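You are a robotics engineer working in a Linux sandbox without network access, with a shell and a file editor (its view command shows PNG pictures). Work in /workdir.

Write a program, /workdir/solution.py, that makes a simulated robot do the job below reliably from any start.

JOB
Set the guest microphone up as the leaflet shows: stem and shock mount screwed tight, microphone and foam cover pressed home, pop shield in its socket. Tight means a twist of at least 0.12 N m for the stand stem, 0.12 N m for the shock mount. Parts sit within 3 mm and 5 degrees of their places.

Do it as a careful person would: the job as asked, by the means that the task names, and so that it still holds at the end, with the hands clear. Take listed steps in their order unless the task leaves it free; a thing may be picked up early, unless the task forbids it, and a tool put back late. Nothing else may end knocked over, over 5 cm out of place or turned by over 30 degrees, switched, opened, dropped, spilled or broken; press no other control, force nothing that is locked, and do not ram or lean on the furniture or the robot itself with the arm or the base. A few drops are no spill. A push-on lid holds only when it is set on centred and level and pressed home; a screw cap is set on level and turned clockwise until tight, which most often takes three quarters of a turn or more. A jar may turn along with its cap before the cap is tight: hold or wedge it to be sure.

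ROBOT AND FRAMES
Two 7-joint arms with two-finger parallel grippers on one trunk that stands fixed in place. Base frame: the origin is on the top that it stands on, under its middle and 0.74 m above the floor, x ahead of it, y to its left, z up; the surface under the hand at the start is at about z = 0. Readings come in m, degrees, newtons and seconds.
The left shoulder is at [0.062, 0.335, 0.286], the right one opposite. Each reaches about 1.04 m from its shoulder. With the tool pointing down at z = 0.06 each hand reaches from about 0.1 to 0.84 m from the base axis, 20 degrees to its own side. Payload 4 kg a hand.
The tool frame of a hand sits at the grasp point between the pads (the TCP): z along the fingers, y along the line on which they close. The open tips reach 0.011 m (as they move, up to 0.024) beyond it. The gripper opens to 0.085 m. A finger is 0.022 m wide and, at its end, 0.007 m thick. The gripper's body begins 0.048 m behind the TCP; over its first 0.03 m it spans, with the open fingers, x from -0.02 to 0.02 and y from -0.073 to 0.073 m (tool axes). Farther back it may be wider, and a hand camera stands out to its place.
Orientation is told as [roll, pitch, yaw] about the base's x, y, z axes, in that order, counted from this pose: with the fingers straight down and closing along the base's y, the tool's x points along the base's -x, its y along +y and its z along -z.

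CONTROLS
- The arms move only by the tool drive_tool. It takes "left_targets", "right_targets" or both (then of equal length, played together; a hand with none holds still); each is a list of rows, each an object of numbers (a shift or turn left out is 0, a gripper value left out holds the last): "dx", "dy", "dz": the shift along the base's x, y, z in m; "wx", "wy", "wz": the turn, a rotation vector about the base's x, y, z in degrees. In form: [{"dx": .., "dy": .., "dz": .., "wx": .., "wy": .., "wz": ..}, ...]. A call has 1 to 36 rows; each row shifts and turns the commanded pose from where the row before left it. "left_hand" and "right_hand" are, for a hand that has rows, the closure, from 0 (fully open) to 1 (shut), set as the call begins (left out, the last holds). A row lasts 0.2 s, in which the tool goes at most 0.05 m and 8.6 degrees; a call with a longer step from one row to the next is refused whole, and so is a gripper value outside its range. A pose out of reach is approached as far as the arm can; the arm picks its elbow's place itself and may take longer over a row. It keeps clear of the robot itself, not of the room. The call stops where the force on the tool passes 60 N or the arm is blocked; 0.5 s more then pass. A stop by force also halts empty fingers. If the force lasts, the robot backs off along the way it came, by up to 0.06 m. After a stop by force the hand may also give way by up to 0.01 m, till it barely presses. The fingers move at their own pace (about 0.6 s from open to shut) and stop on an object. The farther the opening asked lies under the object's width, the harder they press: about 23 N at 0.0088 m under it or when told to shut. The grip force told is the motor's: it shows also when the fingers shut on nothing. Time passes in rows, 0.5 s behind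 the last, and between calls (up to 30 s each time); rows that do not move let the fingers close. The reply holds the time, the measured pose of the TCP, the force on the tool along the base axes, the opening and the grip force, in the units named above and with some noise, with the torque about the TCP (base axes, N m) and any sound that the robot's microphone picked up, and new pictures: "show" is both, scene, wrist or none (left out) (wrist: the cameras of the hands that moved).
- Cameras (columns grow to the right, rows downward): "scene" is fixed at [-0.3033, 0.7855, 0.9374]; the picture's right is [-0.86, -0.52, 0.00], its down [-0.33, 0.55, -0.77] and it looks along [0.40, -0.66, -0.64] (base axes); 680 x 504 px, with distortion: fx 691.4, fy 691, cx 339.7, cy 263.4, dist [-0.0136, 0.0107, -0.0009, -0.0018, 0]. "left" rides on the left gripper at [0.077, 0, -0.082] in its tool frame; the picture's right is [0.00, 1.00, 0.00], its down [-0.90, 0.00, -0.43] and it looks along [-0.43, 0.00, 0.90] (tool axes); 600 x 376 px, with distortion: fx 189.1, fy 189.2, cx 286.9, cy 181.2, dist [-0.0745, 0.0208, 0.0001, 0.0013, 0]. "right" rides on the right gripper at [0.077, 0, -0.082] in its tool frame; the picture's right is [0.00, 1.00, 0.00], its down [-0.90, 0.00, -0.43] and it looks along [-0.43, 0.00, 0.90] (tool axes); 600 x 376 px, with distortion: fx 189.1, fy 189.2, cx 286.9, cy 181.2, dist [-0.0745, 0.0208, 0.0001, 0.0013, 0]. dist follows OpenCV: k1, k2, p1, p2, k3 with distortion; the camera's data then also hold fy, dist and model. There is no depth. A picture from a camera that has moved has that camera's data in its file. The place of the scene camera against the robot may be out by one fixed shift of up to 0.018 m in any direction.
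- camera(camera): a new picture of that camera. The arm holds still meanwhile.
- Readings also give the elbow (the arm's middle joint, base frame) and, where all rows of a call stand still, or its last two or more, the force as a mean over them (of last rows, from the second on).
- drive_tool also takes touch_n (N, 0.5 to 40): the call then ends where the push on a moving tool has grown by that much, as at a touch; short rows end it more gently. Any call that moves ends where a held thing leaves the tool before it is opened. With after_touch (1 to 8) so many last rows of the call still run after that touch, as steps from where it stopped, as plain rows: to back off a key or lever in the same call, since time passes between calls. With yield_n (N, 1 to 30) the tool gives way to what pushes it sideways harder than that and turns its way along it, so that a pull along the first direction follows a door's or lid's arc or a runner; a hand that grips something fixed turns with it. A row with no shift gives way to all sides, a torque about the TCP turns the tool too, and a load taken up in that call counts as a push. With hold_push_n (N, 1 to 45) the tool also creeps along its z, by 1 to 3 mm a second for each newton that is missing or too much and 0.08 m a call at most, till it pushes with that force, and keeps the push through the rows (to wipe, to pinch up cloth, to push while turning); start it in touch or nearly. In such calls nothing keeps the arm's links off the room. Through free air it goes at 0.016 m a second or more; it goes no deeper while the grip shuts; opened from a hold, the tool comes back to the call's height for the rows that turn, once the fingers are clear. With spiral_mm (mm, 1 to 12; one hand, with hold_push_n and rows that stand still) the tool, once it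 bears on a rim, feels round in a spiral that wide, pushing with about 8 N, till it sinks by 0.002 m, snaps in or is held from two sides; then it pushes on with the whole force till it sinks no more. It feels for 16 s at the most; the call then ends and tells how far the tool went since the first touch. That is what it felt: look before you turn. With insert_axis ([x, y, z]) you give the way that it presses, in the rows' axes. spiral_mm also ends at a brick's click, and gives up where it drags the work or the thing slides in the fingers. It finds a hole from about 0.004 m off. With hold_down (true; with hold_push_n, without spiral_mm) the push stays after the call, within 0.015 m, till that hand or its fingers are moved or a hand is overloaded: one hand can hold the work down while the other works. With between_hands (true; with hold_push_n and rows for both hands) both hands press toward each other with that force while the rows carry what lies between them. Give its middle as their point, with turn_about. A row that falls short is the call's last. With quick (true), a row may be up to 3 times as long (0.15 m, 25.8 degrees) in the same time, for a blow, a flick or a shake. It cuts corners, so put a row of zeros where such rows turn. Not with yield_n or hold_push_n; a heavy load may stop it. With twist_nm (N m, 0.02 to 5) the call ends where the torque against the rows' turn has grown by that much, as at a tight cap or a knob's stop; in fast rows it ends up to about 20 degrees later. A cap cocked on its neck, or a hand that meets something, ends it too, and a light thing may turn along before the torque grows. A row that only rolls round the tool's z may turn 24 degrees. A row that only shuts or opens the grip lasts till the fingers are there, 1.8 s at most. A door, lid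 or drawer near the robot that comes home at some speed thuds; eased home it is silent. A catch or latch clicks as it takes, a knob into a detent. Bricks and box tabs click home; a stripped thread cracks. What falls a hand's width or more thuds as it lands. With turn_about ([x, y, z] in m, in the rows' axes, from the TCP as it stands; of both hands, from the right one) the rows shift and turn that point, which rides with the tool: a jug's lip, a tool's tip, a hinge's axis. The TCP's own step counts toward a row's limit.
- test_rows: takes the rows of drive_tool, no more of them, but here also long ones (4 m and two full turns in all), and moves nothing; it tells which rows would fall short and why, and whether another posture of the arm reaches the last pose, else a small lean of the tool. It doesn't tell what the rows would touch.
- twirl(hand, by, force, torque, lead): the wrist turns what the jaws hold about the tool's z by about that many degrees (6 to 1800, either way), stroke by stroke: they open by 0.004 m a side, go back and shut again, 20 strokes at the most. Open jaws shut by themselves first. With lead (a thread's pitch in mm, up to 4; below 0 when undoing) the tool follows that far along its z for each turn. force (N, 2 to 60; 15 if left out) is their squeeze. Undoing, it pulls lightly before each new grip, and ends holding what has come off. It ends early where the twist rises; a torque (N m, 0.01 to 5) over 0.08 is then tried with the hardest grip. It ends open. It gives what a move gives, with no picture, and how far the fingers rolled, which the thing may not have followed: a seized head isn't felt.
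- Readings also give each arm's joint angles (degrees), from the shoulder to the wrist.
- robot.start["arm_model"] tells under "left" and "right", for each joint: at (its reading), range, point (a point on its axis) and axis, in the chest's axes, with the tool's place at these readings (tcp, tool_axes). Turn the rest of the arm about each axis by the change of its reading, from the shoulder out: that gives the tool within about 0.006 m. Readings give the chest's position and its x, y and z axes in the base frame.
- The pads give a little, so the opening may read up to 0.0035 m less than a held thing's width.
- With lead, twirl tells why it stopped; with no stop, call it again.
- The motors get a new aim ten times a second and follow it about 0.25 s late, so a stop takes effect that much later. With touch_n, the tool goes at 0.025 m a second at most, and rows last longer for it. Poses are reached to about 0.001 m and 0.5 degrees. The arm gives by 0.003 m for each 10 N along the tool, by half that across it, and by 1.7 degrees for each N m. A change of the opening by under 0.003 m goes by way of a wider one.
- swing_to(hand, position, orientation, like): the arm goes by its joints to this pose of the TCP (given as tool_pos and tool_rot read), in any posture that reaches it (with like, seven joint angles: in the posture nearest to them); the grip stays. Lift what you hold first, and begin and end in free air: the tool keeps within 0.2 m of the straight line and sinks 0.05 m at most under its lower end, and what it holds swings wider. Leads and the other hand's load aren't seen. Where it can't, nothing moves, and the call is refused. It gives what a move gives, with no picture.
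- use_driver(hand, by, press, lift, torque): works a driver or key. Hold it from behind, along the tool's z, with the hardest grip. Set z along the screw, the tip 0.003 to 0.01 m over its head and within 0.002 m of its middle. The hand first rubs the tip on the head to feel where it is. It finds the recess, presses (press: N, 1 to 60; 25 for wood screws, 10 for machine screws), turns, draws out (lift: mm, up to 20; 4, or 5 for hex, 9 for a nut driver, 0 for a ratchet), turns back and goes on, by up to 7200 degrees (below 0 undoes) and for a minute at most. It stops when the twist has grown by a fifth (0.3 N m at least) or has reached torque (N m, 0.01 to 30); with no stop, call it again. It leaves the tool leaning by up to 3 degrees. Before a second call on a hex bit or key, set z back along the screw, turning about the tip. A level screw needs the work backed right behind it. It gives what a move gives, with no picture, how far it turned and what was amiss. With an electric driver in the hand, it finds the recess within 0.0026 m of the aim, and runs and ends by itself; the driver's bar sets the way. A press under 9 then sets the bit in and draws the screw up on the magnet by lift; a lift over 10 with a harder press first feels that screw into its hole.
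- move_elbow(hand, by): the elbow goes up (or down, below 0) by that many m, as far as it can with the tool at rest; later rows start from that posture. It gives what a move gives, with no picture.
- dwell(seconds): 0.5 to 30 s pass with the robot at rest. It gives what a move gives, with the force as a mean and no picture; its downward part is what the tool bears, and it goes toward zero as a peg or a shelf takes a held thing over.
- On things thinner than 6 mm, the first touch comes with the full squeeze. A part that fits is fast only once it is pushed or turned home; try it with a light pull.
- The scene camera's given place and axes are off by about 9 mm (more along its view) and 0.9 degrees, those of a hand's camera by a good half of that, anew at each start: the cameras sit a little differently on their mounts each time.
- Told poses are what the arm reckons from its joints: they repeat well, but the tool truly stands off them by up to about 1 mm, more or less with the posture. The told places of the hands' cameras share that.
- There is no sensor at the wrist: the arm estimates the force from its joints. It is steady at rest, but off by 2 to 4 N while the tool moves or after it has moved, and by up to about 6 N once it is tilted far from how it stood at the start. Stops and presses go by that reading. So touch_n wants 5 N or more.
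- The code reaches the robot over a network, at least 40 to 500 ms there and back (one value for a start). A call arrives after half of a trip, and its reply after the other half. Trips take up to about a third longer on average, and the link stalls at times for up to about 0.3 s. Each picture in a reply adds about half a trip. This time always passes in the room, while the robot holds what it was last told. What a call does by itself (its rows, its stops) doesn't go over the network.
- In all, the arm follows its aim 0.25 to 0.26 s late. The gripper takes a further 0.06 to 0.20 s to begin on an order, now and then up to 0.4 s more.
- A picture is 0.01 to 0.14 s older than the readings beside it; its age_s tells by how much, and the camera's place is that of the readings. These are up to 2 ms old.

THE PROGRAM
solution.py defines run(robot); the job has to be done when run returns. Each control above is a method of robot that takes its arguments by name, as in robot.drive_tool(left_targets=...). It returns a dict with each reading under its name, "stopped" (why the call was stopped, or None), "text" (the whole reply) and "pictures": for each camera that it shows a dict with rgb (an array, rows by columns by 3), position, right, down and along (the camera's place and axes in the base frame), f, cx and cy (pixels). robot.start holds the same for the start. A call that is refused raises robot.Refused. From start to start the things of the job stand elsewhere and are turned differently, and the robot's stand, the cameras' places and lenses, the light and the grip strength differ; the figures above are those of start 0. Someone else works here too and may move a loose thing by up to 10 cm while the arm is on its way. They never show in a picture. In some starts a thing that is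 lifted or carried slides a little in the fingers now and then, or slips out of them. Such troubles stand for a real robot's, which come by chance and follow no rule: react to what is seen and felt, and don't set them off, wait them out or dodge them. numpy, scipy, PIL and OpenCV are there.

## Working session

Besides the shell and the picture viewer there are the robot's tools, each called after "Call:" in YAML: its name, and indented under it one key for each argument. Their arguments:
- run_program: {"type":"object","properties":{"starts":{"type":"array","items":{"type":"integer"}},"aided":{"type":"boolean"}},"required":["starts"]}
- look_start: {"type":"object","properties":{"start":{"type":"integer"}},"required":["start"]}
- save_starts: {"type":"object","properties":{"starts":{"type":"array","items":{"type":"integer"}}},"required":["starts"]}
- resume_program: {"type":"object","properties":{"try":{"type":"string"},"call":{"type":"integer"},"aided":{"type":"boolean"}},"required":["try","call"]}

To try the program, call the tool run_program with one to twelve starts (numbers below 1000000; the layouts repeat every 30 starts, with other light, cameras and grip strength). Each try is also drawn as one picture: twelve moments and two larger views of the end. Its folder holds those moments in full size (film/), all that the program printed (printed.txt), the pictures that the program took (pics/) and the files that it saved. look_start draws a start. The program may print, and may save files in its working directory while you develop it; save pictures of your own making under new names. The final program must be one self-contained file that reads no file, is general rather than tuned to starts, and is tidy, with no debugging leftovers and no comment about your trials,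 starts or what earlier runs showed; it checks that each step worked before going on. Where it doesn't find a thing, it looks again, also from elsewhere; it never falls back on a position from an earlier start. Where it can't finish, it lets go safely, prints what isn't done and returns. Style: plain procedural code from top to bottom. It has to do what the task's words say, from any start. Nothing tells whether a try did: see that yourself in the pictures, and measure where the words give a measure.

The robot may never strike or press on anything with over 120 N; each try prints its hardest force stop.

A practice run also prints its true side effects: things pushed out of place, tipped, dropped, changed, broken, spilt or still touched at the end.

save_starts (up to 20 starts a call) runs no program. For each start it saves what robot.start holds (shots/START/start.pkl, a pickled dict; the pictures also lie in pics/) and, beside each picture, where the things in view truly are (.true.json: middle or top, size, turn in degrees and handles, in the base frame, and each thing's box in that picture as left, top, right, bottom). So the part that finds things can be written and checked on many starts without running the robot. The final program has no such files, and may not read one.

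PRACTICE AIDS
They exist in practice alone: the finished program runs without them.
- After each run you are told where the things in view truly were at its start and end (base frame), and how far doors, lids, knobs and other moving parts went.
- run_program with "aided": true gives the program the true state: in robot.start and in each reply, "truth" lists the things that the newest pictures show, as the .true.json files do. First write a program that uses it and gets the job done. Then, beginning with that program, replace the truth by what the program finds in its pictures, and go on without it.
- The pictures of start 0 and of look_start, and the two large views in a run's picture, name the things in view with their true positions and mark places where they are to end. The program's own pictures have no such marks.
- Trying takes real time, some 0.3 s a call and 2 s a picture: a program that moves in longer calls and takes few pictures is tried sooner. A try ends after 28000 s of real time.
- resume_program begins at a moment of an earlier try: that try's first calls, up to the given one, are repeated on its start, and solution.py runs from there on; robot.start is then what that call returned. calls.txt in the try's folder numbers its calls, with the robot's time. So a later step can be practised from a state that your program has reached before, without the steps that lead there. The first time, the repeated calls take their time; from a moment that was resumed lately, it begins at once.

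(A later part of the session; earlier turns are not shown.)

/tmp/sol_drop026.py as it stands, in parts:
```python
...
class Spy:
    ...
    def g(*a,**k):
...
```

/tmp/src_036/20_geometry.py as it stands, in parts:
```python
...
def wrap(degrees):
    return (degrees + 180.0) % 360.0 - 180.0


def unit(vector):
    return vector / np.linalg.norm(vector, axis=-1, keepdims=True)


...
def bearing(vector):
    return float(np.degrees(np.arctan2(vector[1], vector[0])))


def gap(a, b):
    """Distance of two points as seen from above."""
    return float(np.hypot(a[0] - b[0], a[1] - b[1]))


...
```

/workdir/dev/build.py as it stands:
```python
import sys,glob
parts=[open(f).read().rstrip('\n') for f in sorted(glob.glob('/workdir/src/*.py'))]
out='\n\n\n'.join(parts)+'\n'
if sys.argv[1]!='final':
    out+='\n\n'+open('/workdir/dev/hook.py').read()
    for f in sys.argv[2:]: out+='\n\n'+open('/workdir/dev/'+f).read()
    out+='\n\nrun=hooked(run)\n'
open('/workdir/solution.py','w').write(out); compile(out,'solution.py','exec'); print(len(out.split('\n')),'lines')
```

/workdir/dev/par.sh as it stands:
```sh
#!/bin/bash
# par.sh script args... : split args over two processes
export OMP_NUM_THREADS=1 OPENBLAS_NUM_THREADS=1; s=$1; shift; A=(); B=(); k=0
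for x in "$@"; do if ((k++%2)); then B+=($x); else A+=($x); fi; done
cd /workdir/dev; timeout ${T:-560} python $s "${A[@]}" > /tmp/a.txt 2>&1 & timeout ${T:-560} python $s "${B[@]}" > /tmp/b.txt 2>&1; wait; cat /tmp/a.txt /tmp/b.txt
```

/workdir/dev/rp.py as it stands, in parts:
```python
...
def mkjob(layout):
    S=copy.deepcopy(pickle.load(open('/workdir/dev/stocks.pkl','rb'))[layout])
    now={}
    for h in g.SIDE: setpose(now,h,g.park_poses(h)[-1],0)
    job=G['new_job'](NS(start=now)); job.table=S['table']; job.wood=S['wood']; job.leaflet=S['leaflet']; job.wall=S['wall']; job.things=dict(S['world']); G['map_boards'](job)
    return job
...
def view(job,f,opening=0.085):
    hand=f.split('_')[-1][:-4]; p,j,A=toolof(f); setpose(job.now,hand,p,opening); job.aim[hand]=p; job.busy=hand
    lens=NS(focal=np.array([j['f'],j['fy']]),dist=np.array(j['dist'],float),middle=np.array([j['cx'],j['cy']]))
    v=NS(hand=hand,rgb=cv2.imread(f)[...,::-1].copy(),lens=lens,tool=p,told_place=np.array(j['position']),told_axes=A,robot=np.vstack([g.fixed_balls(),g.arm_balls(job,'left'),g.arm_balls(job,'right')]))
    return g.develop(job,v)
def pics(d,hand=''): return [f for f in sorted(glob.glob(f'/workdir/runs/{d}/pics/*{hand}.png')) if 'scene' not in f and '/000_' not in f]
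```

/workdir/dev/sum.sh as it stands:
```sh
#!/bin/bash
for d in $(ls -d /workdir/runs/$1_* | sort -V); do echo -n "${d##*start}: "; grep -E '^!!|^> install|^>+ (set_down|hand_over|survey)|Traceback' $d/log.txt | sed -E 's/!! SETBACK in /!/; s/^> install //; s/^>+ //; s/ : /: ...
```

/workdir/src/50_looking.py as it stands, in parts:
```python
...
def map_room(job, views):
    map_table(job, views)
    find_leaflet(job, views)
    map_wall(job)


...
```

View /tmp/m92.png

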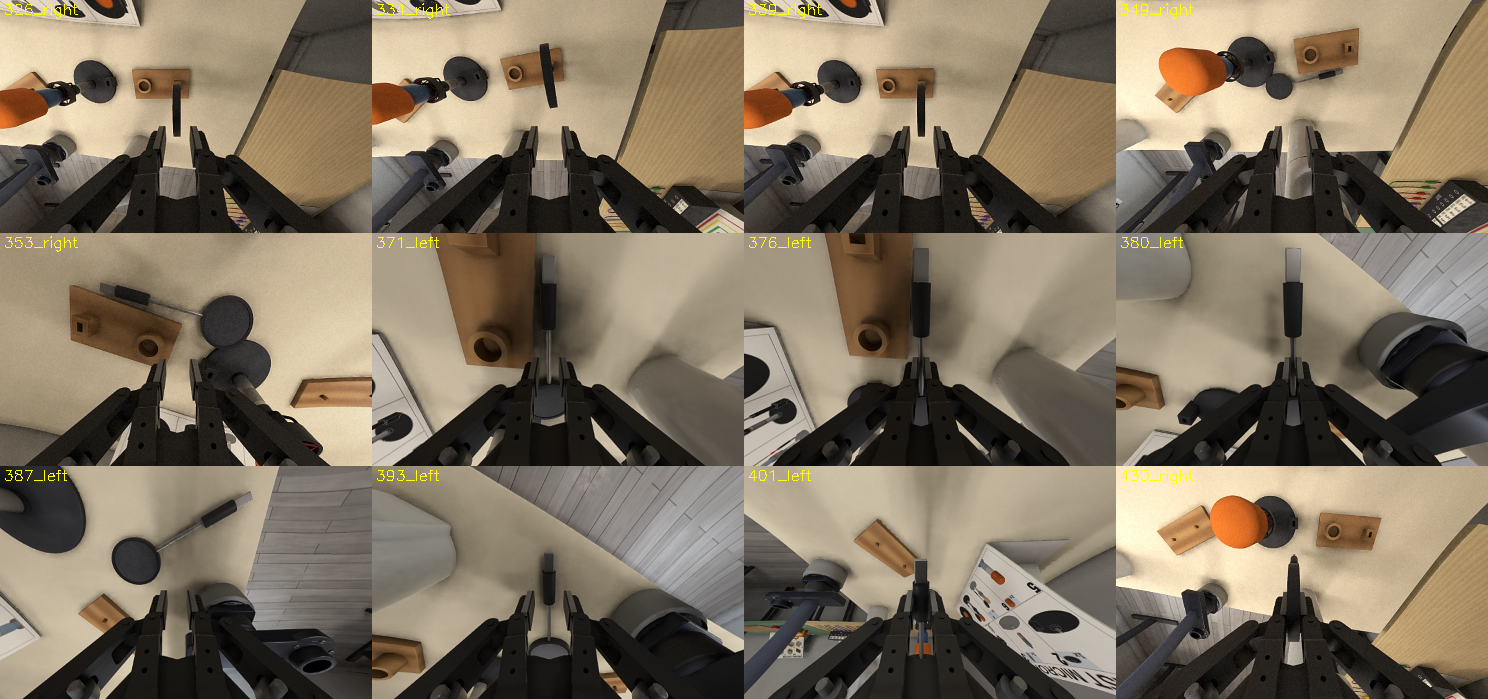

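View /tmp/m86.png

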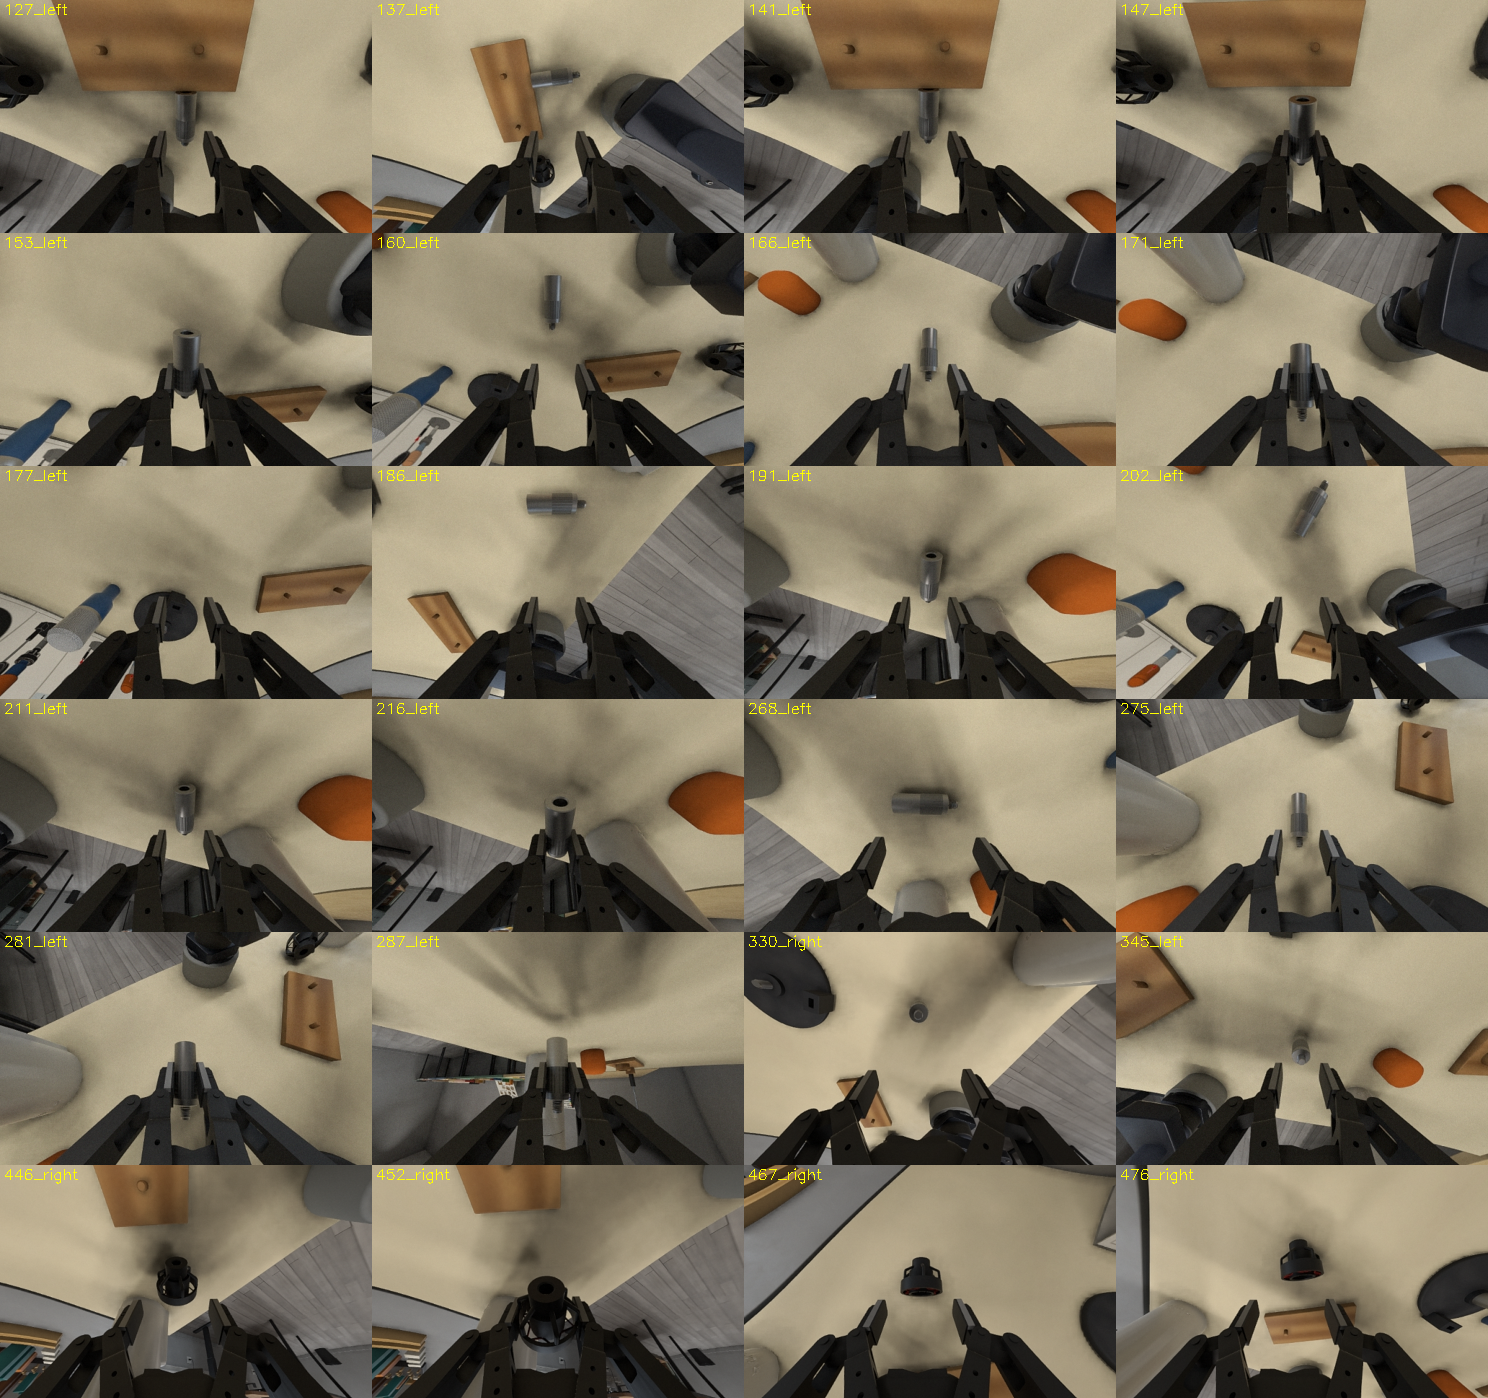

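View /tmp/m91.png

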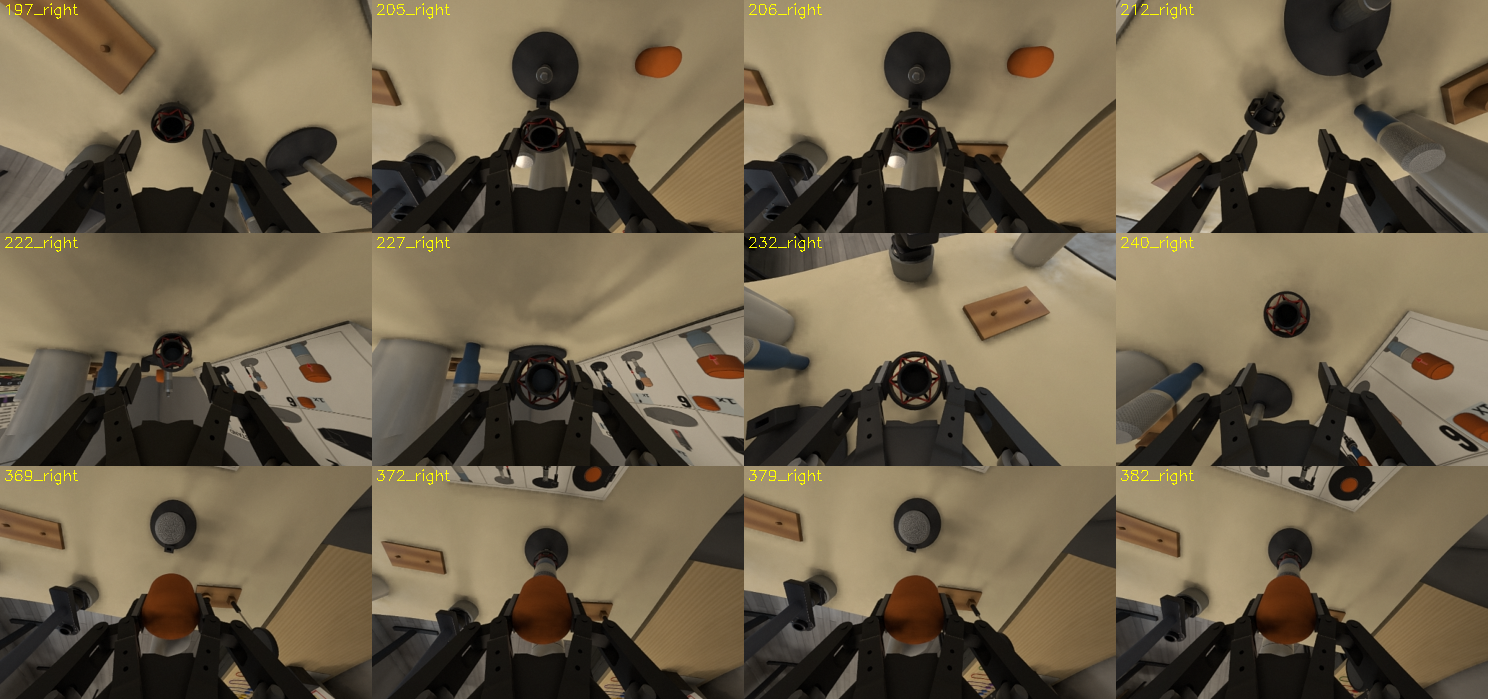

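```bash
cd /workdir && grep -n -B4 -A3 "arm was blocked" runs/035_start75/log.txt | cut -c1-260 | head -24; python dev/build.py dev trace.py
```

```text
29-33 [366.8] drive r {rows: (20,[0.0725,0.195,-0.0397,-0.0,0.1,65.1])} -> p[0.2496,-0.0797,0.3796] r[-0.3,0.3,-0.2] F[-0.6,0.1,-1.0] M[-0.11,0.18,-0.03] o0.0853 j[44,1,-9,93,0,87,127]  
30-34 [367.6] drive r {rows: (1,[0.0,0.0,0.0,0.0,0.0,0.0]),show: wrist} -> p[0.2496,-0.0801,0.3797] r[-0.2,0.3,-0.3] F[-0.6,-0.3,-0.9] M[-0.06,0.16,-0.03] o0.0853 j[44,0,-9,93,0,87,127]  
31-36 [372.8] drive r {rows: (22,[-0.01,-0.22,0.0,0.0,0.0,-90.0])} -> p[0.2404,-0.2995,0.3802] r[0.0,0.2,-90.0] F[-0.3,0.2,0.2] M[0.03,0.12,0.03] o0.0853 j[20,-19,7,108,2,91,76]  
32-37 [373.5] drive r {rows: (1,[0.0,0.0,0.0,0.0,0.0,0.0]),show: wrist} -> p[0.2401,-0.2995,0.3801] r[-0.1,0.2,-89.9] F[-0.7,0.7,0.4] M[-0.06,0.09,0.01] o0.0853 j[20,-19,7,108,2,91,76]  
33:39 [378.2] drive r {rows: (22,[-0.06,-0.24,0.0,0.0,0.0,-90.0])} -> p[0.2267,-0.4541,0.3872] r[0.5,6.0,-163.0] F[-2.6,6.7,1.8] M[-0.74,0.1,-0.15] o0.0847 j[-4,-21,24,107,4,88,44] stopped in row 20 (right hand): the arm was blocked; the commanded pose is now 
34:!! SETBACK in travel right : the right arm did not get through: stopped in row 20 (right hand): the arm was blocked; the commanded pose is now the measured one
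35-  = guess_place foot mid[0.15,0.2905,0.019] z0.0000 y-144.0 t0.0 q-1.00 TRUE [0.153,0.286,0.019] y-140.0 t0 z0.0 cpu7.3
36-  = fit_camera ([0.0007, -0.0011, 0.001, -0.0046, -0.0086, -0.0029], 0.98) cpu0.1
37-  = fit_camera ([0.0022, -0.0025, 0.0136, -0.0012, -0.0043, -0.0108], 0.96) cpu0.1
2524 lines
```

Call:
resume_program:
  try: "033_start75"
  call: 82
  aided: true

```text
start 75: the program ran to its end; ended at 1500 s after 462 calls; force stops 0; side effects: none; picture: runs/037_start75/film.png
truly, at the start (base frame, m): stand foot middle [0.239, 0.261, 0.019], turned -138.0 degrees; pop shield middle [0.118, -0.136, 0.128], turned -117.0 degrees; stand stem middle [0.534, 0.335, 0.036], turned 176.0 degrees; shock mount middle [0.395, 0.553, 0.024], turned 136.0 degrees; guest microphone middle [0.121, -0.083, 0.07], turned -32.0 degrees; foam cover middle [0.068, 0.193, 0.027], turned -66.0 degrees; microphone leaflet middle [0.506, 0.018, 0.133], turned -143.0 degrees; peg board middle [0.387, 0.433, 0.011], turned -110.0 degrees; parts block middle [0.141, -0.091, 0.019], turned -117.0 degrees
truly, at the end (base frame, m): stand foot middle [0.214, 0.299, 0.019], turned -147.0 degrees; pop shield middle [0.164, 0.267, 0.127], turned -147.0 degrees; stand stem middle [0.216, 0.3, 0.062], turned 150.0 degrees; shock mount middle [0.216, 0.3, 0.11], turned 48.0 degrees; guest microphone middle [0.216, 0.3, 0.164], turned -81.0 degrees; foam cover middle [0.216, 0.3, 0.209], turned -34.0 degrees
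```

```bash
cd /workdir && python dev/build.py final && cmp solution.py /tmp/solution_036.py && echo restored; W=900 dev/sum.sh 037; grep -E "^>|^!!|calibrate|stand_in" runs/037_start75/log.txt | cut -c1-150 | sed -n '1,90p'
```

```text
2426 lines
restored
75: survey; !travel right:: arm was blocked; commanded pose is now measu; !find_stand right:no way to do it within reach; stem; !line_up:stem cannot be fitted as it is held; stem; set_down; mount; mic; foam; shield
> take_stock
>> survey
!! SETBACK in travel right : the right arm did not get through: stopped in row 19 (right hand): the arm was blocked; the commanded pose is now the mea
>> calibrate right
!! SETBACK in find_stand right : no way to do it within reach
>> calibrate left
  = stand_in True mid[0.1532,0.287,0.019] z0.0000 y-140.2 t0.0 q0.94 TRUE [0.153,0.286,0.019] y-140.0 t0 z0.0 cpu0.1
  = stand_in True mid[0.1529,0.2868,0.019] z0.0000 y-140.3 t0.0 q0.94 TRUE [0.153,0.286,0.019] y-140.0 t0 z0.0 cpu0.1
  = stand_in True mid[0.153,0.2865,0.019] z0.0000 y-140.3 t0.0 q0.97 TRUE [0.153,0.286,0.019] y-140.0 t0 z0.0 cpu0.0
  = stand_in True mid[0.153,0.2866,0.019] z0.0000 y-140.1 t0.0 q0.96 TRUE [0.153,0.286,0.019] y-140.0 t0 z0.0 cpu0.1
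  = calibrate left [0.0029, -0.0018, 0.0143, 0.0005, -0.0052, -0.0114] cpu2.2
> install stem
  = stand_in True mid[0.157,0.2794,0.019] z0.0000 y-140.2 t0.0 q0.87 TRUE [0.153,0.286,0.019] y-140.0 t0 z0.0 cpu0.1
  = stand_in True mid[0.1832,0.2918,0.019] z0.0000 y-140.2 t0.0 q0.81 TRUE [0.179,0.299,0.019] y-140.0 t0 z0.0 cpu0.0
>> calibrate right
  = stand_in True mid[0.1842,0.2949,0.019] z0.0000 y-140.3 t0.0 q0.81 TRUE [0.179,0.299,0.019] y-140.0 t0 z0.0 cpu0.1
  = stand_in True mid[0.1769,0.3005,0.019] z0.0000 y-139.8 t0.0 q0.94 TRUE [0.179,0.299,0.019] y-140.0 t0 z0.0 cpu0.3
  = stand_in True mid[0.1814,0.2983,0.019] z0.0000 y-140.0 t0.0 q0.87 TRUE [0.179,0.299,0.019] y-140.0 t0 z0.0 cpu0.0
  = stand_in True mid[0.1813,0.2983,0.019] z0.0000 y-140.1 t0.0 q0.94 TRUE [0.179,0.299,0.019] y-140.0 t0 z0.0 cpu0.1
  = calibrate right [-0.0025, 0.0025, 0.0068, -0.0028, -0.0023, -0.002] cpu3.2
  = stand_in True mid[0.1817,0.2984,0.019] z0.0000 y-139.9 t0.0 q0.83 TRUE [0.179,0.299,0.019] y-140.0 t0 z0.0 cpu0.1
  = stand_in True mid[0.2165,0.299,0.019] z0.0000 y-139.9 t0.0 q0.78 TRUE [0.214,0.3,0.019] y-140.0 t0 z0.0 cpu0.1
>> fetch stem
>>> take stem
>>>> locate stem
>> line_up
  = stand_in True mid[0.2135,0.2998,0.019] z0.0000 y-139.8 t0.0 q0.92 TRUE [0.214,0.3,0.019] y-140.0 t0 z0.0 cpu0.1
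!! SETBACK in line_up : the stem cannot be fitted as it is held
> regain_footing
> install stem
>> fetch stem
>>> set_down
>>> take stem
>>>> locate stem
>> line_up
  = stand_in True mid[0.216,0.2992,0.019] z0.0000 y-140.0 t0.0 q0.85 TRUE [0.214,0.3,0.019] y-140.0 t0 z0.0 cpu0.1
  = stand_in True mid[0.2159,0.2993,0.019] z0.0000 y-140.0 t0.0 q0.91 TRUE [0.214,0.3,0.019] y-140.0 t0 z0.0 cpu0.1
>> feel_in
>> screw_tight stem
>>> hover_over stem
  = stand_in True mid[0.2161,0.299,0.019] z0.0000 y-140.0 t0.0 q0.93 TRUE [0.214,0.3,0.019] y-140.0 t0 z0.0 cpu0.0
> install mount
>> fetch mount
>>> take mount
>>>> locate mount
>> line_up
  = stand_in True mid[0.2134,0.2994,0.019] z0.0000 y-139.9 t0.0 q0.96 TRUE [0.214,0.3,0.019] y-140.0 t0 z0.0 cpu0.1
  = stand_in True mid[0.2135,0.2994,0.019] z0.0000 y-139.8 t0.0 q0.94 TRUE [0.214,0.3,0.019] y-140.0 t0 z0.0 cpu0.1
>> feel_in
>> screw_tight mount
>>> hover_over mount
  = stand_in True mid[0.2162,0.2993,0.019] z0.0000 y-139.8 t0.0 q0.88 TRUE [0.214,0.299,0.019] y-140.0 t0 z0.0 cpu0.1
  = stand_in True mid[0.2161,0.2991,0.019] z0.0000 y-139.8 t0.0 q0.94 TRUE [0.214,0.299,0.019] y-140.0 t0 z0.0 cpu0.0
> install mic
>> fetch mic
>>> take mic
>>>> locate mic
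>> line_up
  = stand_in True mid[0.2134,0.2989,0.019] z0.0000 y-139.8 t0.0 q0.88 TRUE [0.214,0.299,0.019] y-147.0 t0 z0.0 cpu0.0
  = stand_in True mid[0.2134,0.299,0.019] z0.0000 y-139.8 t0.0 q0.90 TRUE [0.214,0.299,0.019] y-147.0 t0 z0.0 cpu0.0
>> feel_in
>> press_home
  = stand_in True mid[0.2133,0.2991,0.019] z0.0000 y-139.1 t0.0 q0.92 TRUE [0.214,0.299,0.019] y-147.0 t0 z0.0 cpu0.0
> install foam
>> fetch foam
>>> take foam
>>>> locate foam
>> line_up
  = stand_in True mid[0.2157,0.2987,0.019] z0.0000 y-146.7 t0.0 q0.90 TRUE [0.214,0.299,0.019] y-147.0 t0 z0.0 cpu0.1
  = stand_in True mid[0.2157,0.2984,0.019] z0.0000 y-146.7 t0.0 q0.92 TRUE [0.214,0.299,0.019] y-147.0 t0 z0.0 cpu0.0
>> feel_in
>> press_home
  = stand_in True mid[0.2158,0.2987,0.019] z0.0000 y-146.7 t0.0 q0.91 TRUE [0.214,0.299,0.019] y-147.0 t0 z0.0 cpu0.0
> install shield
>> fetch shield
>>> take shield
>>>> locate shield
>> line_up
  = stand_in True mid[0.2136,0.2995,0.019] z0.0000 y-146.7 t0.0 q0.93 TRUE [0.214,0.299,0.019] y-147.0 t0 z0.0 cpu0.0
>>> find_socket left
  = stand_in True mid[0.2133,0.2994,0.019] z0.0000 y-146.5 t0.0 q0.93 TRUE [0.214,0.299,0.019] y-147.0 t0 z0.0 cpu0.1
  = stand_in True mid[0.2137,0.2996,0.019] z0.0000 y-146.5 t0.0 q0.93 TRUE [0.214,0.299,0.019] y-147.0 t0 z0.0 cpu0.0
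  = stand_in True mid[0.2138,0.2996,0.019] z0.0000 y-146.5 t0.0 q0.92 TRUE [0.214,0.299,0.019] y-147.0 t0 z0.0 cpu0.0
>> feel_in
>> press_home
  = stand_in True mid[0.2134,0.2995,0.019] z0.0000 y-146.5 t0.0 q0.94 TRUE [0.214,0.299,0.019] y-147.0 t0 z0.0 cpu0.0
> clear_away
```

```bash
cd /workdir && sed -n 1,112p src/46_finding.py; ls runs/037_start75/pics | grep png | head -24 | tr '\n' ' '; echo; ls runs/033_start75/pics | grep png | head -12 | tr '\n' ' '; sed -n 1,36p runs/037_start75/log.txt | cut -c1-190 | grep -v swing
```

```text
# ---------------------------------------------------------------- finding things

CELL = 0.004
SURE = {"foot": 0.55, "stem": 0.33, "mount": 0.55, "mic": 0.42, "foam": 0.6, "shield": 0.5}
SHADE_WEIGHTS = np.float32([0.7, 4, 4])
FLOOR = floor_grid((-0.3, 0.9), (-0.9, 0.9), CELL)


def unscreened(job, view, leave_out=()):
    """1 where neither the robot nor a known thing shows in the view."""
    mask = view.clear.copy()
    shapes = [pixels_of(view, thing, points)
              for name, thing in known_things(job, leave_out) for points, _ in pieces_of(name)]
    if job.leaflet:
        face = leaflet_points(job.leaflet, *np.mgrid[-1.03:1.04:0.103, -0.02:1.03:0.052])
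        shapes.append(project(view, face).reshape(-1, 2))
    for pixels in shapes:
        pixels = pixels[pixels[:, 0] > -999].round().astype(np.int32)
        if len(pixels) > 2:
            cv2.fillConvexPoly(mask, cv2.convexHull(pixels), 0)
            cv2.polylines(mask, [cv2.convexHull(pixels)], True, 0, 3)
    return mask


def share_in_colour(views, masks, points, colours):
    """For each point, the share of the views seeing it in which it has one of the colours."""
    votes, seen = np.zeros(points.shape[:-1]), np.zeros(points.shape[:-1])
    for view, mask in zip(views, masks):
        pixels = project(view, points)
        shows = sample(mask, pixels)
        votes += shows * sample(np.max([likeness(view.shade, colour) for colour in colours], axis=0), pixels)
        seen += shows
    return votes / (seen + 0.1)


def patches(cells, least):
    """The cells that belong to connected patches of at least that many."""
    _, labels, stats, _ = cv2.connectedComponentsWithStats(cells.astype(np.uint8))
    return cells & (stats[labels, cv2.CC_STAT_AREA] >= least)


def map_table(job, views):
    """Sets job.table: for each cell of the floor, how far inside the table's edge it lies."""
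    bare = share_in_colour(views, [view.clear for view in views], FLOOR, ["table"]) > 0.4
    bare = cv2.morphologyEx(bare.astype(np.uint8), cv2.MORPH_OPEN, np.ones((5, 5), np.uint8)) > 0
    hull = cv2.convexHull(cv2.findNonZero(patches(bare, bare.sum() // 5).astype(np.uint8)))
    top = cv2.fillConvexPoly(np.zeros(bare.shape, np.uint8), hull, 1)
    job.table = cv2.distanceTransform(top, cv2.DIST_L2, 5) * CELL


def find_leaflet(job, views):
    """The leaning sheet, by its lower edge and the lower ends of its sides against the table."""
    across = np.concatenate([np.linspace(-0.9, 0.9, 13), np.repeat([-0.95, 0.95], 5)])
    up = np.concatenate([np.full(13, 0.03), np.tile(np.linspace(0.04, 0.36, 5), 2)])
    beside = np.where(np.arange(23) < 13, across, 1.1 * across), np.where(np.arange(23) < 13, -0.04, up)
    papers = [cv2.dilate(likeness(view.shade, "paper"), np.ones((2, 2))) * view.clear for view in views]
    tables = [likeness(view.shade, "table") * view.clear for view in views]

    def best_of(spots, yaws):
        results = []
        for yaw in yaws:
            sheet = thing_at([0, 0, 0], yaw)
            inner, outer = (spots[:, None] + leaflet_points(sheet, *probes) for probes in ((across, up), beside))
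            hits = np.sum([sample(paper, project(view, inner)) * sample(table, project(view, outer))
                           for view, paper, table in zip(views, papers, tables)], axis=0)
            scores = np.tanh(hits).mean(axis=1)
            results.append((scores.max(), yaw, spots[scores.argmax()]))
        return max(results, key=lambda result: result[0])

    papery = share_in_colour(views, [view.clear for view in views], FLOOR, ["paper"]) > 0.4
    near_paper = cv2.dilate(patches(papery, 30).astype(np.uint8), np.ones((9, 9), np.uint8)) > 0
    spots = FLOOR[::3, ::3][(near_paper & (job.table > 0.06))[::3, ::3]]
    if len(spots):
        _, yaw, spot = best_of(spots, range(-90, 91, 5))
        nearby = spot + floor_grid((-0.03, 0.03), (-0.03, 0.03), CELL).reshape(-1, 3)
        score, yaw, spot = best_of(nearby, yaw + np.arange(-5, 6))
        job.leaflet = thing_at(spot, yaw) if score > 0.4 else None


def map_wall(job):
    """The wall stands along the table's edge behind the leaflet."""
    top = FLOOR[job.table > 0]
    turn = cv2.minAreaRect(top[:, :2].astype(np.float32))[2]
    behind = job.leaflet.axes[:, 0] if job.leaflet else heading(0)
    back = max((heading(turn + quarter) for quarter in (0, 90, 180, 270)), key=lambda way: way @ behind)
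    middle, along = back * ((top @ back).max() + 0.1), np.cross(UP, back)
    job.wall = np.vstack([chain(middle - along, middle + along, 0.1) + [0, 0, z, 0] for z in np.arange(0, 0.8, 0.07)])


def map_wood(job, views):
    """Sets job.wood: for each cell, how far inside a wooden board's edge it lies."""
    wood = share_in_colour(views, [unscreened(job, view) for view in views], FLOOR + BOARD_TOP * UP, ["wood"]) > 0.4
    wood = patches(wood & (job.table > 0), 60).astype(np.uint8)
    wood = cv2.morphologyEx(wood, cv2.MORPH_CLOSE, cv2.getStructuringElement(cv2.MORPH_ELLIPSE, (15, 15)))
    job.wood = cv2.distanceTransform(wood, cv2.DIST_L2, 5) * CELL


def map_boards(job):
    """The boards as balls: their tops, pegs along their middles, and the ring and socket of the shield's block."""
    tops = [(FLOOR[::2, ::2][job.wood[::2, ::2] > inset], z) for inset, z in ((0.005, BOARD_TOP), (0.034, PEG_TOP))]
    shield = job.things.get("shield")
    if shield and stands(shield):
        ends = [shield.base + side * RING_OUT * shield.axes[:, 0] for side in (1, -1)]
        inside = [np.sum(np.linalg.norm(tops[0][0] - end, axis=1) < 0.04) for end in ends]
        tops += [(spot * [1, 1, 0] + 0.013 * ring(10), RING_TOP) for spot in (shield.base, ends[np.argmax(inside)])]
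        job.shield_front = unit(shield.base - ends[np.argmax(inside)])
    centres = np.vstack([spots + (z - 0.006) * UP for spots, z in tops])
    job.boards = np.column_stack([centres, np.full(len(centres), 0.006)])


def key_height(name):
    """The height on a part of the middle of its bulk."""
124_left.png 127_left.png 131_left.png 145_right.png 148_right.png 165_left.png 171_left.png 176_left.png 180_left.png 197_right.png 208_right.png 211_right.png 217_right.png 222_right.png 225_right.png 231_right.png 242_right.png 258_left.png 262_left.png 270_left.png 271_left.png 274_left.png 281_left.png 295_right.png 
000_left.png 000_right.png 000_scene.png 019_left.png 023_left.png 028_left.png 045_right.png 049_right.png 053_right.png 059_right.png 080_left.png 085_left.png 1 [276.1] drive l {rows: (2,[0.0283,-0.0283,0.01,0.0,0.0,0.0])} -> p[-0.1094,0.4995,0.4299] r[-0.1,-0.3,-135.2] F[-0.8,0.4,2.0] M[-0.19,-0.11,0.11] o0.0 j[-129,-10,5,93,1,97,89]  
2 [277.1] drive r {rows: (2,[-0.0362,-0.0169,0.01,0.0,0.0,0.0])} -> p[0.1411,-0.2928,0.4296] r[0.2,-0.1,-65.0] F[-0.8,1.0,0.2] M[-0.1,0.08,-0.02] o0.0853 j[26,-30,0,104,0,106,90]  
3 [280.0] drive r {rows: (11,[0.1386,0.122,-0.0296,0.0,0.2,65.0])} -> p[0.2805,-0.1695,0.4003] r[-0.2,0.4,-0.2] F[-0.1,0.5,-0.5] M[-0.05,0.1,-0.07] o0.0853 j[44,-6,8,95,1,91,143]  
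4 [286.7] drive l {rows: (23,[0.3897,-0.3298,-0.0297,0.2,0.1,135.2])} -> p[0.2794,0.1708,0.3997] r[0.2,0.5,0.2] F[-1.5,0.5,2.0] M[-0.25,-0.33,0.09] o0.0 j[-88,-47,-47,94,-36,117,-147]  
> take_stock
>> survey
8 [307.4] drive r {rows: (18,[-0.1022,-0.1052,0.0198,0.2,-0.0,-65.1])} -> p[0.1777,-0.2756,0.4195] r[0.3,0.1,-65.0] F[-0.7,0.3,-2.2] M[0.01,0.03,-0.03] o0.0853 j[19,-25,-2,104,-1,101,94]  
9 [309.2] drive r {rows: (2,[0.0,0.0,0.0,0.0,0.0,0.0]),right_hand: 1.0} -> p[0.1776,-0.275,0.4193] r[0.3,0.1,-64.9] F[-0.7,0.4,-2.0] M[0.03,0.06,-0.05] o0.0 j[19,-25,-2,104,-1,101,94]  
14 [321.1] drive l {rows: (5,[-0.0297,-0.0896,-0.0201,0.2,-0.2,-0.2])} -> p[0.25,0.0799,0.38] r[0.4,0.1,-0.2] F[-1.0,-0.2,2.2] M[-0.15,-0.22,0.09] o0.0 j[38,1,-15,92,0,87,127]  
15 [321.8] drive l {rows: (1,[0.0,0.0,0.0,0.0,0.0,0.0]),show: wrist} -> p[0.2502,0.0804,0.3798] r[0.2,-0.4,-0.2] F[-0.5,1.0,2.5] M[-0.28,-0.18,0.06] o0.0 j[38,0,-15,93,0,87,127]  
17 [327.2] drive l {rows: (22,[-0.01,0.22,0.0,0.0,0.0,90.0])} -> p[0.2403,0.3,0.3797] r[0.0,-0.1,89.8] F[-0.8,-1.1,0.9] M[0.09,-0.18,0.03] o0.0 j[13,-18,2,108,1,91,80]  
18 [327.9] drive l {rows: (1,[0.0,0.0,0.0,0.0,0.0,0.0]),show: wrist} -> p[0.2402,0.3,0.3796] r[0.0,-0.1,89.6] F[-0.7,-1.1,0.9] M[0.08,-0.17,0.0] o0.0 j[13,-18,2,108,1,91,80]  
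20 [333.1] drive l {rows: (22,[-0.06,0.24,0.0,0.0,0.0,90.0])} -> p[0.1805,0.5405,0.38] r[0.2,-0.2,179.9] F[-1.7,-1.5,1.8] M[0.19,-0.35,0.09] o0.0 j[-18,-13,32,102,7,89,49]  
21 [334.0] move_ l {by: 0.4} -> p[0.1801,0.5401,0.3798] r[0.3,-0.2,179.9] F[-2.1,-1.2,1.4] M[0.14,-0.38,0.1] o0.0 j[-18,-13,32,103,7,89,49]  {'left hand out of reach, approached as far as th
22 [334.7] drive l {rows: (1,[0.0,0.0,0.0,0.0,0.0,0.0]),show: wrist} -> p[0.1802,0.5401,0.3797] r[0.3,-0.2,179.9] F[-2.2,-1.1,1.4] M[0.13,-0.37,0.1] o0.0 j[-18,-13,32,103,7,89,49]  
24 [341.1] drive l {rows: (28,[-0.0022,-0.2649,0.04,0.0,0.0,-115.0])} -> p[0.178,0.2748,0.4192] r[0.0,-0.3,64.5] F[-0.5,-1.0,0.9] M[0.1,-0.08,0.1] o0.0 j[22,-25,-1,104,0,101,92]  
25 [342.0] drive l {rows: (2,[0.0,0.0,0.0,0.0,0.0,0.0]),left_hand: 1.0} -> p[0.1783,0.2749,0.4191] r[0.1,-0.2,64.7] F[-0.5,-0.9,1.2] M[0.05,-0.12,0.12] o0.0 j[22,-25,-1,104,0,101,92]  
31 [362.7] drive r {rows: (2,[0.0,0.0,0.0,0.0,0.0,0.0]),right_hand: 0.0} -> p[0.1774,-0.2749,0.4194] r[0.2,-0.1,-65.1] F[1.3,-0.5,-1.9] M[0.02,0.26,-0.01] o0.0853 j[26,-25,0,104,0,101,90]  
33 [367.3] drive r {rows: (20,[0.0726,0.1949,-0.0395,-0.1,0.2,65.1])} -> p[0.2508,-0.0793,0.3803] r[-0.3,0.2,0.2] F[-0.3,-1.0,-0.2] M[0.14,0.03,-0.04] o0.0853 j[44,1,-8,92,0,87,128]  
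34 [368.1] drive r {rows: (1,[0.0,0.0,0.0,0.0,0.0,0.0]),show: wrist} -> p[0.2509,-0.0797,0.38] r[-0.3,0.3,0.1] F[-0.2,-0.8,0.0] M[0.07,0.09,-0.03] o0.0853 j[44,1,-8,92,0,87,128]  
36 [373.2] drive r {rows: (22,[-0.01,-0.22,0.0,0.0,0.0,-90.0])} -> p[0.2399,-0.2995,0.3797] r[-0.2,0.2,-89.9] F[-0.6,0.9,0.2] M[-0.14,0.11,-0.06] o0.0853 j[19,-18,6,108,2,91,77]  
37 [374.0] drive r {rows: (1,[0.0,0.0,0.0,0.0,0.0,0.0]),show: wrist} -> p[0.2403,-0.2995,0.3797] r[-0.2,0.2,-89.8] F[-0.8,1.1,-0.1] M[-0.16,0.11,-0.09] o0.0853 j[19,-18,6,108,2,91,77]  
39 [378.7] drive r {rows: (22,[-0.06,-0.24,0.0,0.0,0.0,-90.0])} -> p[0.2338,-0.4452,0.3883] r[0.4,6.5,-159.4] F[-4.9,5.8,4.0] M[-0.52,-0.09,-0.17] o0.0853 j[-4,-21,22,106,3,88,46] stopped in
!! SETBACK in travel right : the right arm did not get through: stopped in row 19 (right hand): the arm was blocked; the commanded pose is now the measured one
  = guess_place foot mid[0.15,0.2905,0.019] z0.0000 y-144.0 t0.0 q-1.00 TRUE [0.153,0.286,0.019] y-140.0 t0 z0.0 cpu6.8
  = fit_camera ([0.0005, -0.0011, 0.0015, -0.004, -0.0076, -0.0024], 0.98) cpu0.1
```

```bash
cd /workdir/dev && cat > q11.py <<'E'
from rp import *
import time
for d in sys.argv[1:]:
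    L=int(d.split('start')[1])%30; job=mkjob(L); ref=job.leaflet; wall=job.wall; job.leaflet=None; job.table=None
    fs=sorted(pics(d),key=lambda f:int(f.split('/')[-1].split('_')[0]))[:3]; views=[]; out=[]
    def desc(w):
        a=g.unit(w[1,:3]-w[0,:3]); n=np.cross(a,g.UP); return g.bearing(n),w[0,:3]@n-0.1
    for f in fs:
        views.append(view(job,f,0.0 if d[:3] in('035','037') else 0.085)); t=time.process_time(); g.map_room(job,views); b,o=desc(job.wall); b0,o0=desc(wall)
        out.append(f"{'L%.0fmm'%(1000*g.gap(job.leaflet.base,ref.base)) if job.leaflet else 'NOLEAF'} dw{g.wrap(b-b0):.0f}/{o-o0:+.3f}")
    print(d,f'wall{b0:.0f}/{o0:.2f}',out,f'{time.process_time()-t:.1f}s',flush=True)
E
T=200 ./par.sh q11.py 037_start75 033_start75 034_start75 $(cd ../runs; ls -d 031_* 032_* 036_*) | sort
```

```text
031_start60 wall0/0.75 ['L3mm dw0/+0.008', 'L1mm dw0/+0.004', 'L1mm dw0/+0.004'] 0.4s
031_start61 wall-1/0.69 ['L1mm dw1/+0.007', 'L1mm dw1/+0.007', 'L1mm dw1/+0.007'] 0.4s
031_start62 wall-1/0.75 ['L6mm dw1/+0.006', 'L6mm dw1/+0.010', 'L6mm dw1/+0.010'] 0.5s
031_start63 wall0/0.70 ['L10mm dw0/+0.004', 'L6mm dw0/+0.004', 'L6mm dw0/+0.004'] 0.4s
031_start64 wall0/0.69 ['L7mm dw0/+0.004', 'L7mm dw0/+0.004', 'L7mm dw0/+0.004'] 0.4s
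031_start65 wall0/0.74 ['L12mm dw0/+0.016', 'L14mm dw0/+0.008', 'L14mm dw0/+0.008'] 0.5s
031_start66 wall0/0.75 ['L4mm dw0/-0.004', 'L4mm dw-1/-0.015', 'L4mm dw-1/-0.015'] 0.5s
031_start67 wall0/0.70 ['L7mm dw0/-0.008', 'L1mm dw0/-0.008', 'L1mm dw0/-0.008'] 0.5s
031_start68 wall0/0.76 ['L12mm dw0/-0.012', 'L4mm dw0/-0.004', 'L4mm dw0/-0.004'] 0.4s
031_start69 wall-0/0.71 ['L5mm dw0/-0.010', 'L7mm dw0/-0.006', 'L5mm dw0/-0.006'] 0.5s
031_start70 wall0/0.74 ['L5mm dw0/-0.008', 'L6mm dw0/-0.008', 'L6mm dw0/-0.008'] 0.4s
031_start71 wall0/0.74 ['L8mm dw0/+0.008', 'L8mm dw0/+0.008', 'L8mm dw0/+0.008'] 0.5s
032_start72 wall0/0.70 ['L8mm dw-1/+0.011', 'L25mm dw0/+0.012', 'L25mm dw-0/+0.009'] 0.4s
032_start73 wall0/0.75 ['L21mm dw0/+0.004', 'L21mm dw0/+0.008', 'L21mm dw0/+0.008'] 0.4s
032_start74 wall0/0.76 ['L1mm dw0/-0.008', 'L5mm dw0/-0.012', 'L5mm dw0/-0.012'] 0.4s
032_start75 wall-45/0.54 ['L2mm dw0/+0.014', 'L5mm dw-0/+0.014', 'L8mm dw-1/+0.014'] 0.5s
032_start76 wall0/0.71 ['L2mm dw0/-0.008', 'L14mm dw0/-0.008', 'L14mm dw0/-0.008'] 0.5s
032_start77 wall0/0.75 ['L6mm dw0/-0.012', 'L6mm dw0/-0.000', 'L6mm dw0/-0.000'] 0.5s
032_start78 wall0/0.70 ['L12mm dw0/+0.016', 'L12mm dw0/+0.012', 'L12mm dw0/+0.012'] 0.5s
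032_start79 wall-0/0.74 ['L11mm dw0/+0.004', 'L11mm dw0/+0.004', 'L11mm dw0/+0.004'] 0.5s
032_start80 wall0/0.74 ['L3mm dw0/+0.008', 'L3mm dw0/+0.008', 'L3mm dw0/+0.008'] 0.4s
032_start81 wall-1/0.75 ['L6mm dw1/-0.011', 'L6mm dw1/-0.011', 'L6mm dw1/-0.011'] 0.5s
032_start82 wall0/0.74 ['L6mm dw0/+0.008', 'L6mm dw0/+0.012', 'L6mm dw0/+0.012'] 0.6s
032_start83 wall0/0.75 ['L8mm dw-1/+0.007', 'L0mm dw0/+0.008', 'L0mm dw-1/+0.005'] 0.6s
033_start75 wall-45/0.54 ['L2mm dw0/+0.011', 'L5mm dw0/+0.011', 'L8mm dw0/+0.011'] 0.5s
034_start75 wall-45/0.54 ['L2mm dw0/+0.014', 'L5mm dw0/+0.014', 'L8mm dw-1/+0.014'] 0.5s
036_start84 wall0/0.75 ['L8mm dw0/+0.000', 'L3mm dw0/-0.000', 'L8mm dw-0/-0.001'] 0.5s
036_start85 wall0/0.69 ['L13mm dw0/+0.052', 'L3mm dw0/+0.068', 'L3mm dw0/+0.068'] 0.5s
036_start86 wall0/0.76 ['L15mm dw0/+0.004', 'L15mm dw0/-0.000', 'L15mm dw0/+0.000'] 0.4s
036_start87 wall0/0.69 ['L6mm dw0/+0.068', 'L5mm dw0/+0.072', 'L5mm dw-0/+0.069'] 0.5s
036_start88 wall0/0.69 ['L16mm dw0/+0.040', 'L5mm dw0/+0.060', 'L5mm dw-1/+0.056'] 0.5s
036_start89 wall0/0.69 ['L6mm dw0/+0.004', 'L6mm dw0/+0.008', 'L6mm dw0/+0.008'] 0.4s
036_start90 wall0/0.75 ['L10mm dw0/-0.012', 'L4mm dw0/+0.012', 'L4mm dw0/+0.012'] 0.4s
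036_start91 wall-1/0.69 ['L10mm dw1/+0.015', 'L10mm dw1/+0.011', 'L10mm dw0/+0.014'] 0.4s
036_start92 wall-1/0.75 ['L9mm dw1/-0.018', 'L9mm dw1/-0.010', 'L9mm dw1/-0.010'] 0.4s
036_start93 wall0/0.70 ['L9mm dw0/+0.008', 'L10mm dw0/+0.004', 'L10mm dw0/+0.004'] 0.4s
037_start75 wall-45/0.54 ['L6mm dw17/+0.023', 'L5mm dw0/+0.011', 'L8mm dw0/+0.011'] 0.4s
```

```bash
cd /workdir && cmp solution.py runs/036_start93/solution.py && echo "identical to the tested file"; grep -nE 'truth|open\(|pickle|print\(|imwrite|time\.sleep|TODO' solution.py; python -c "import ast;ast.parse(open('solution.py').read())" && wc -l solution.py
```

```text
identical to the tested file
2424:        print(f"Not done: {', '.join(to_do)} ({setback}).")
2425 solution.py
```

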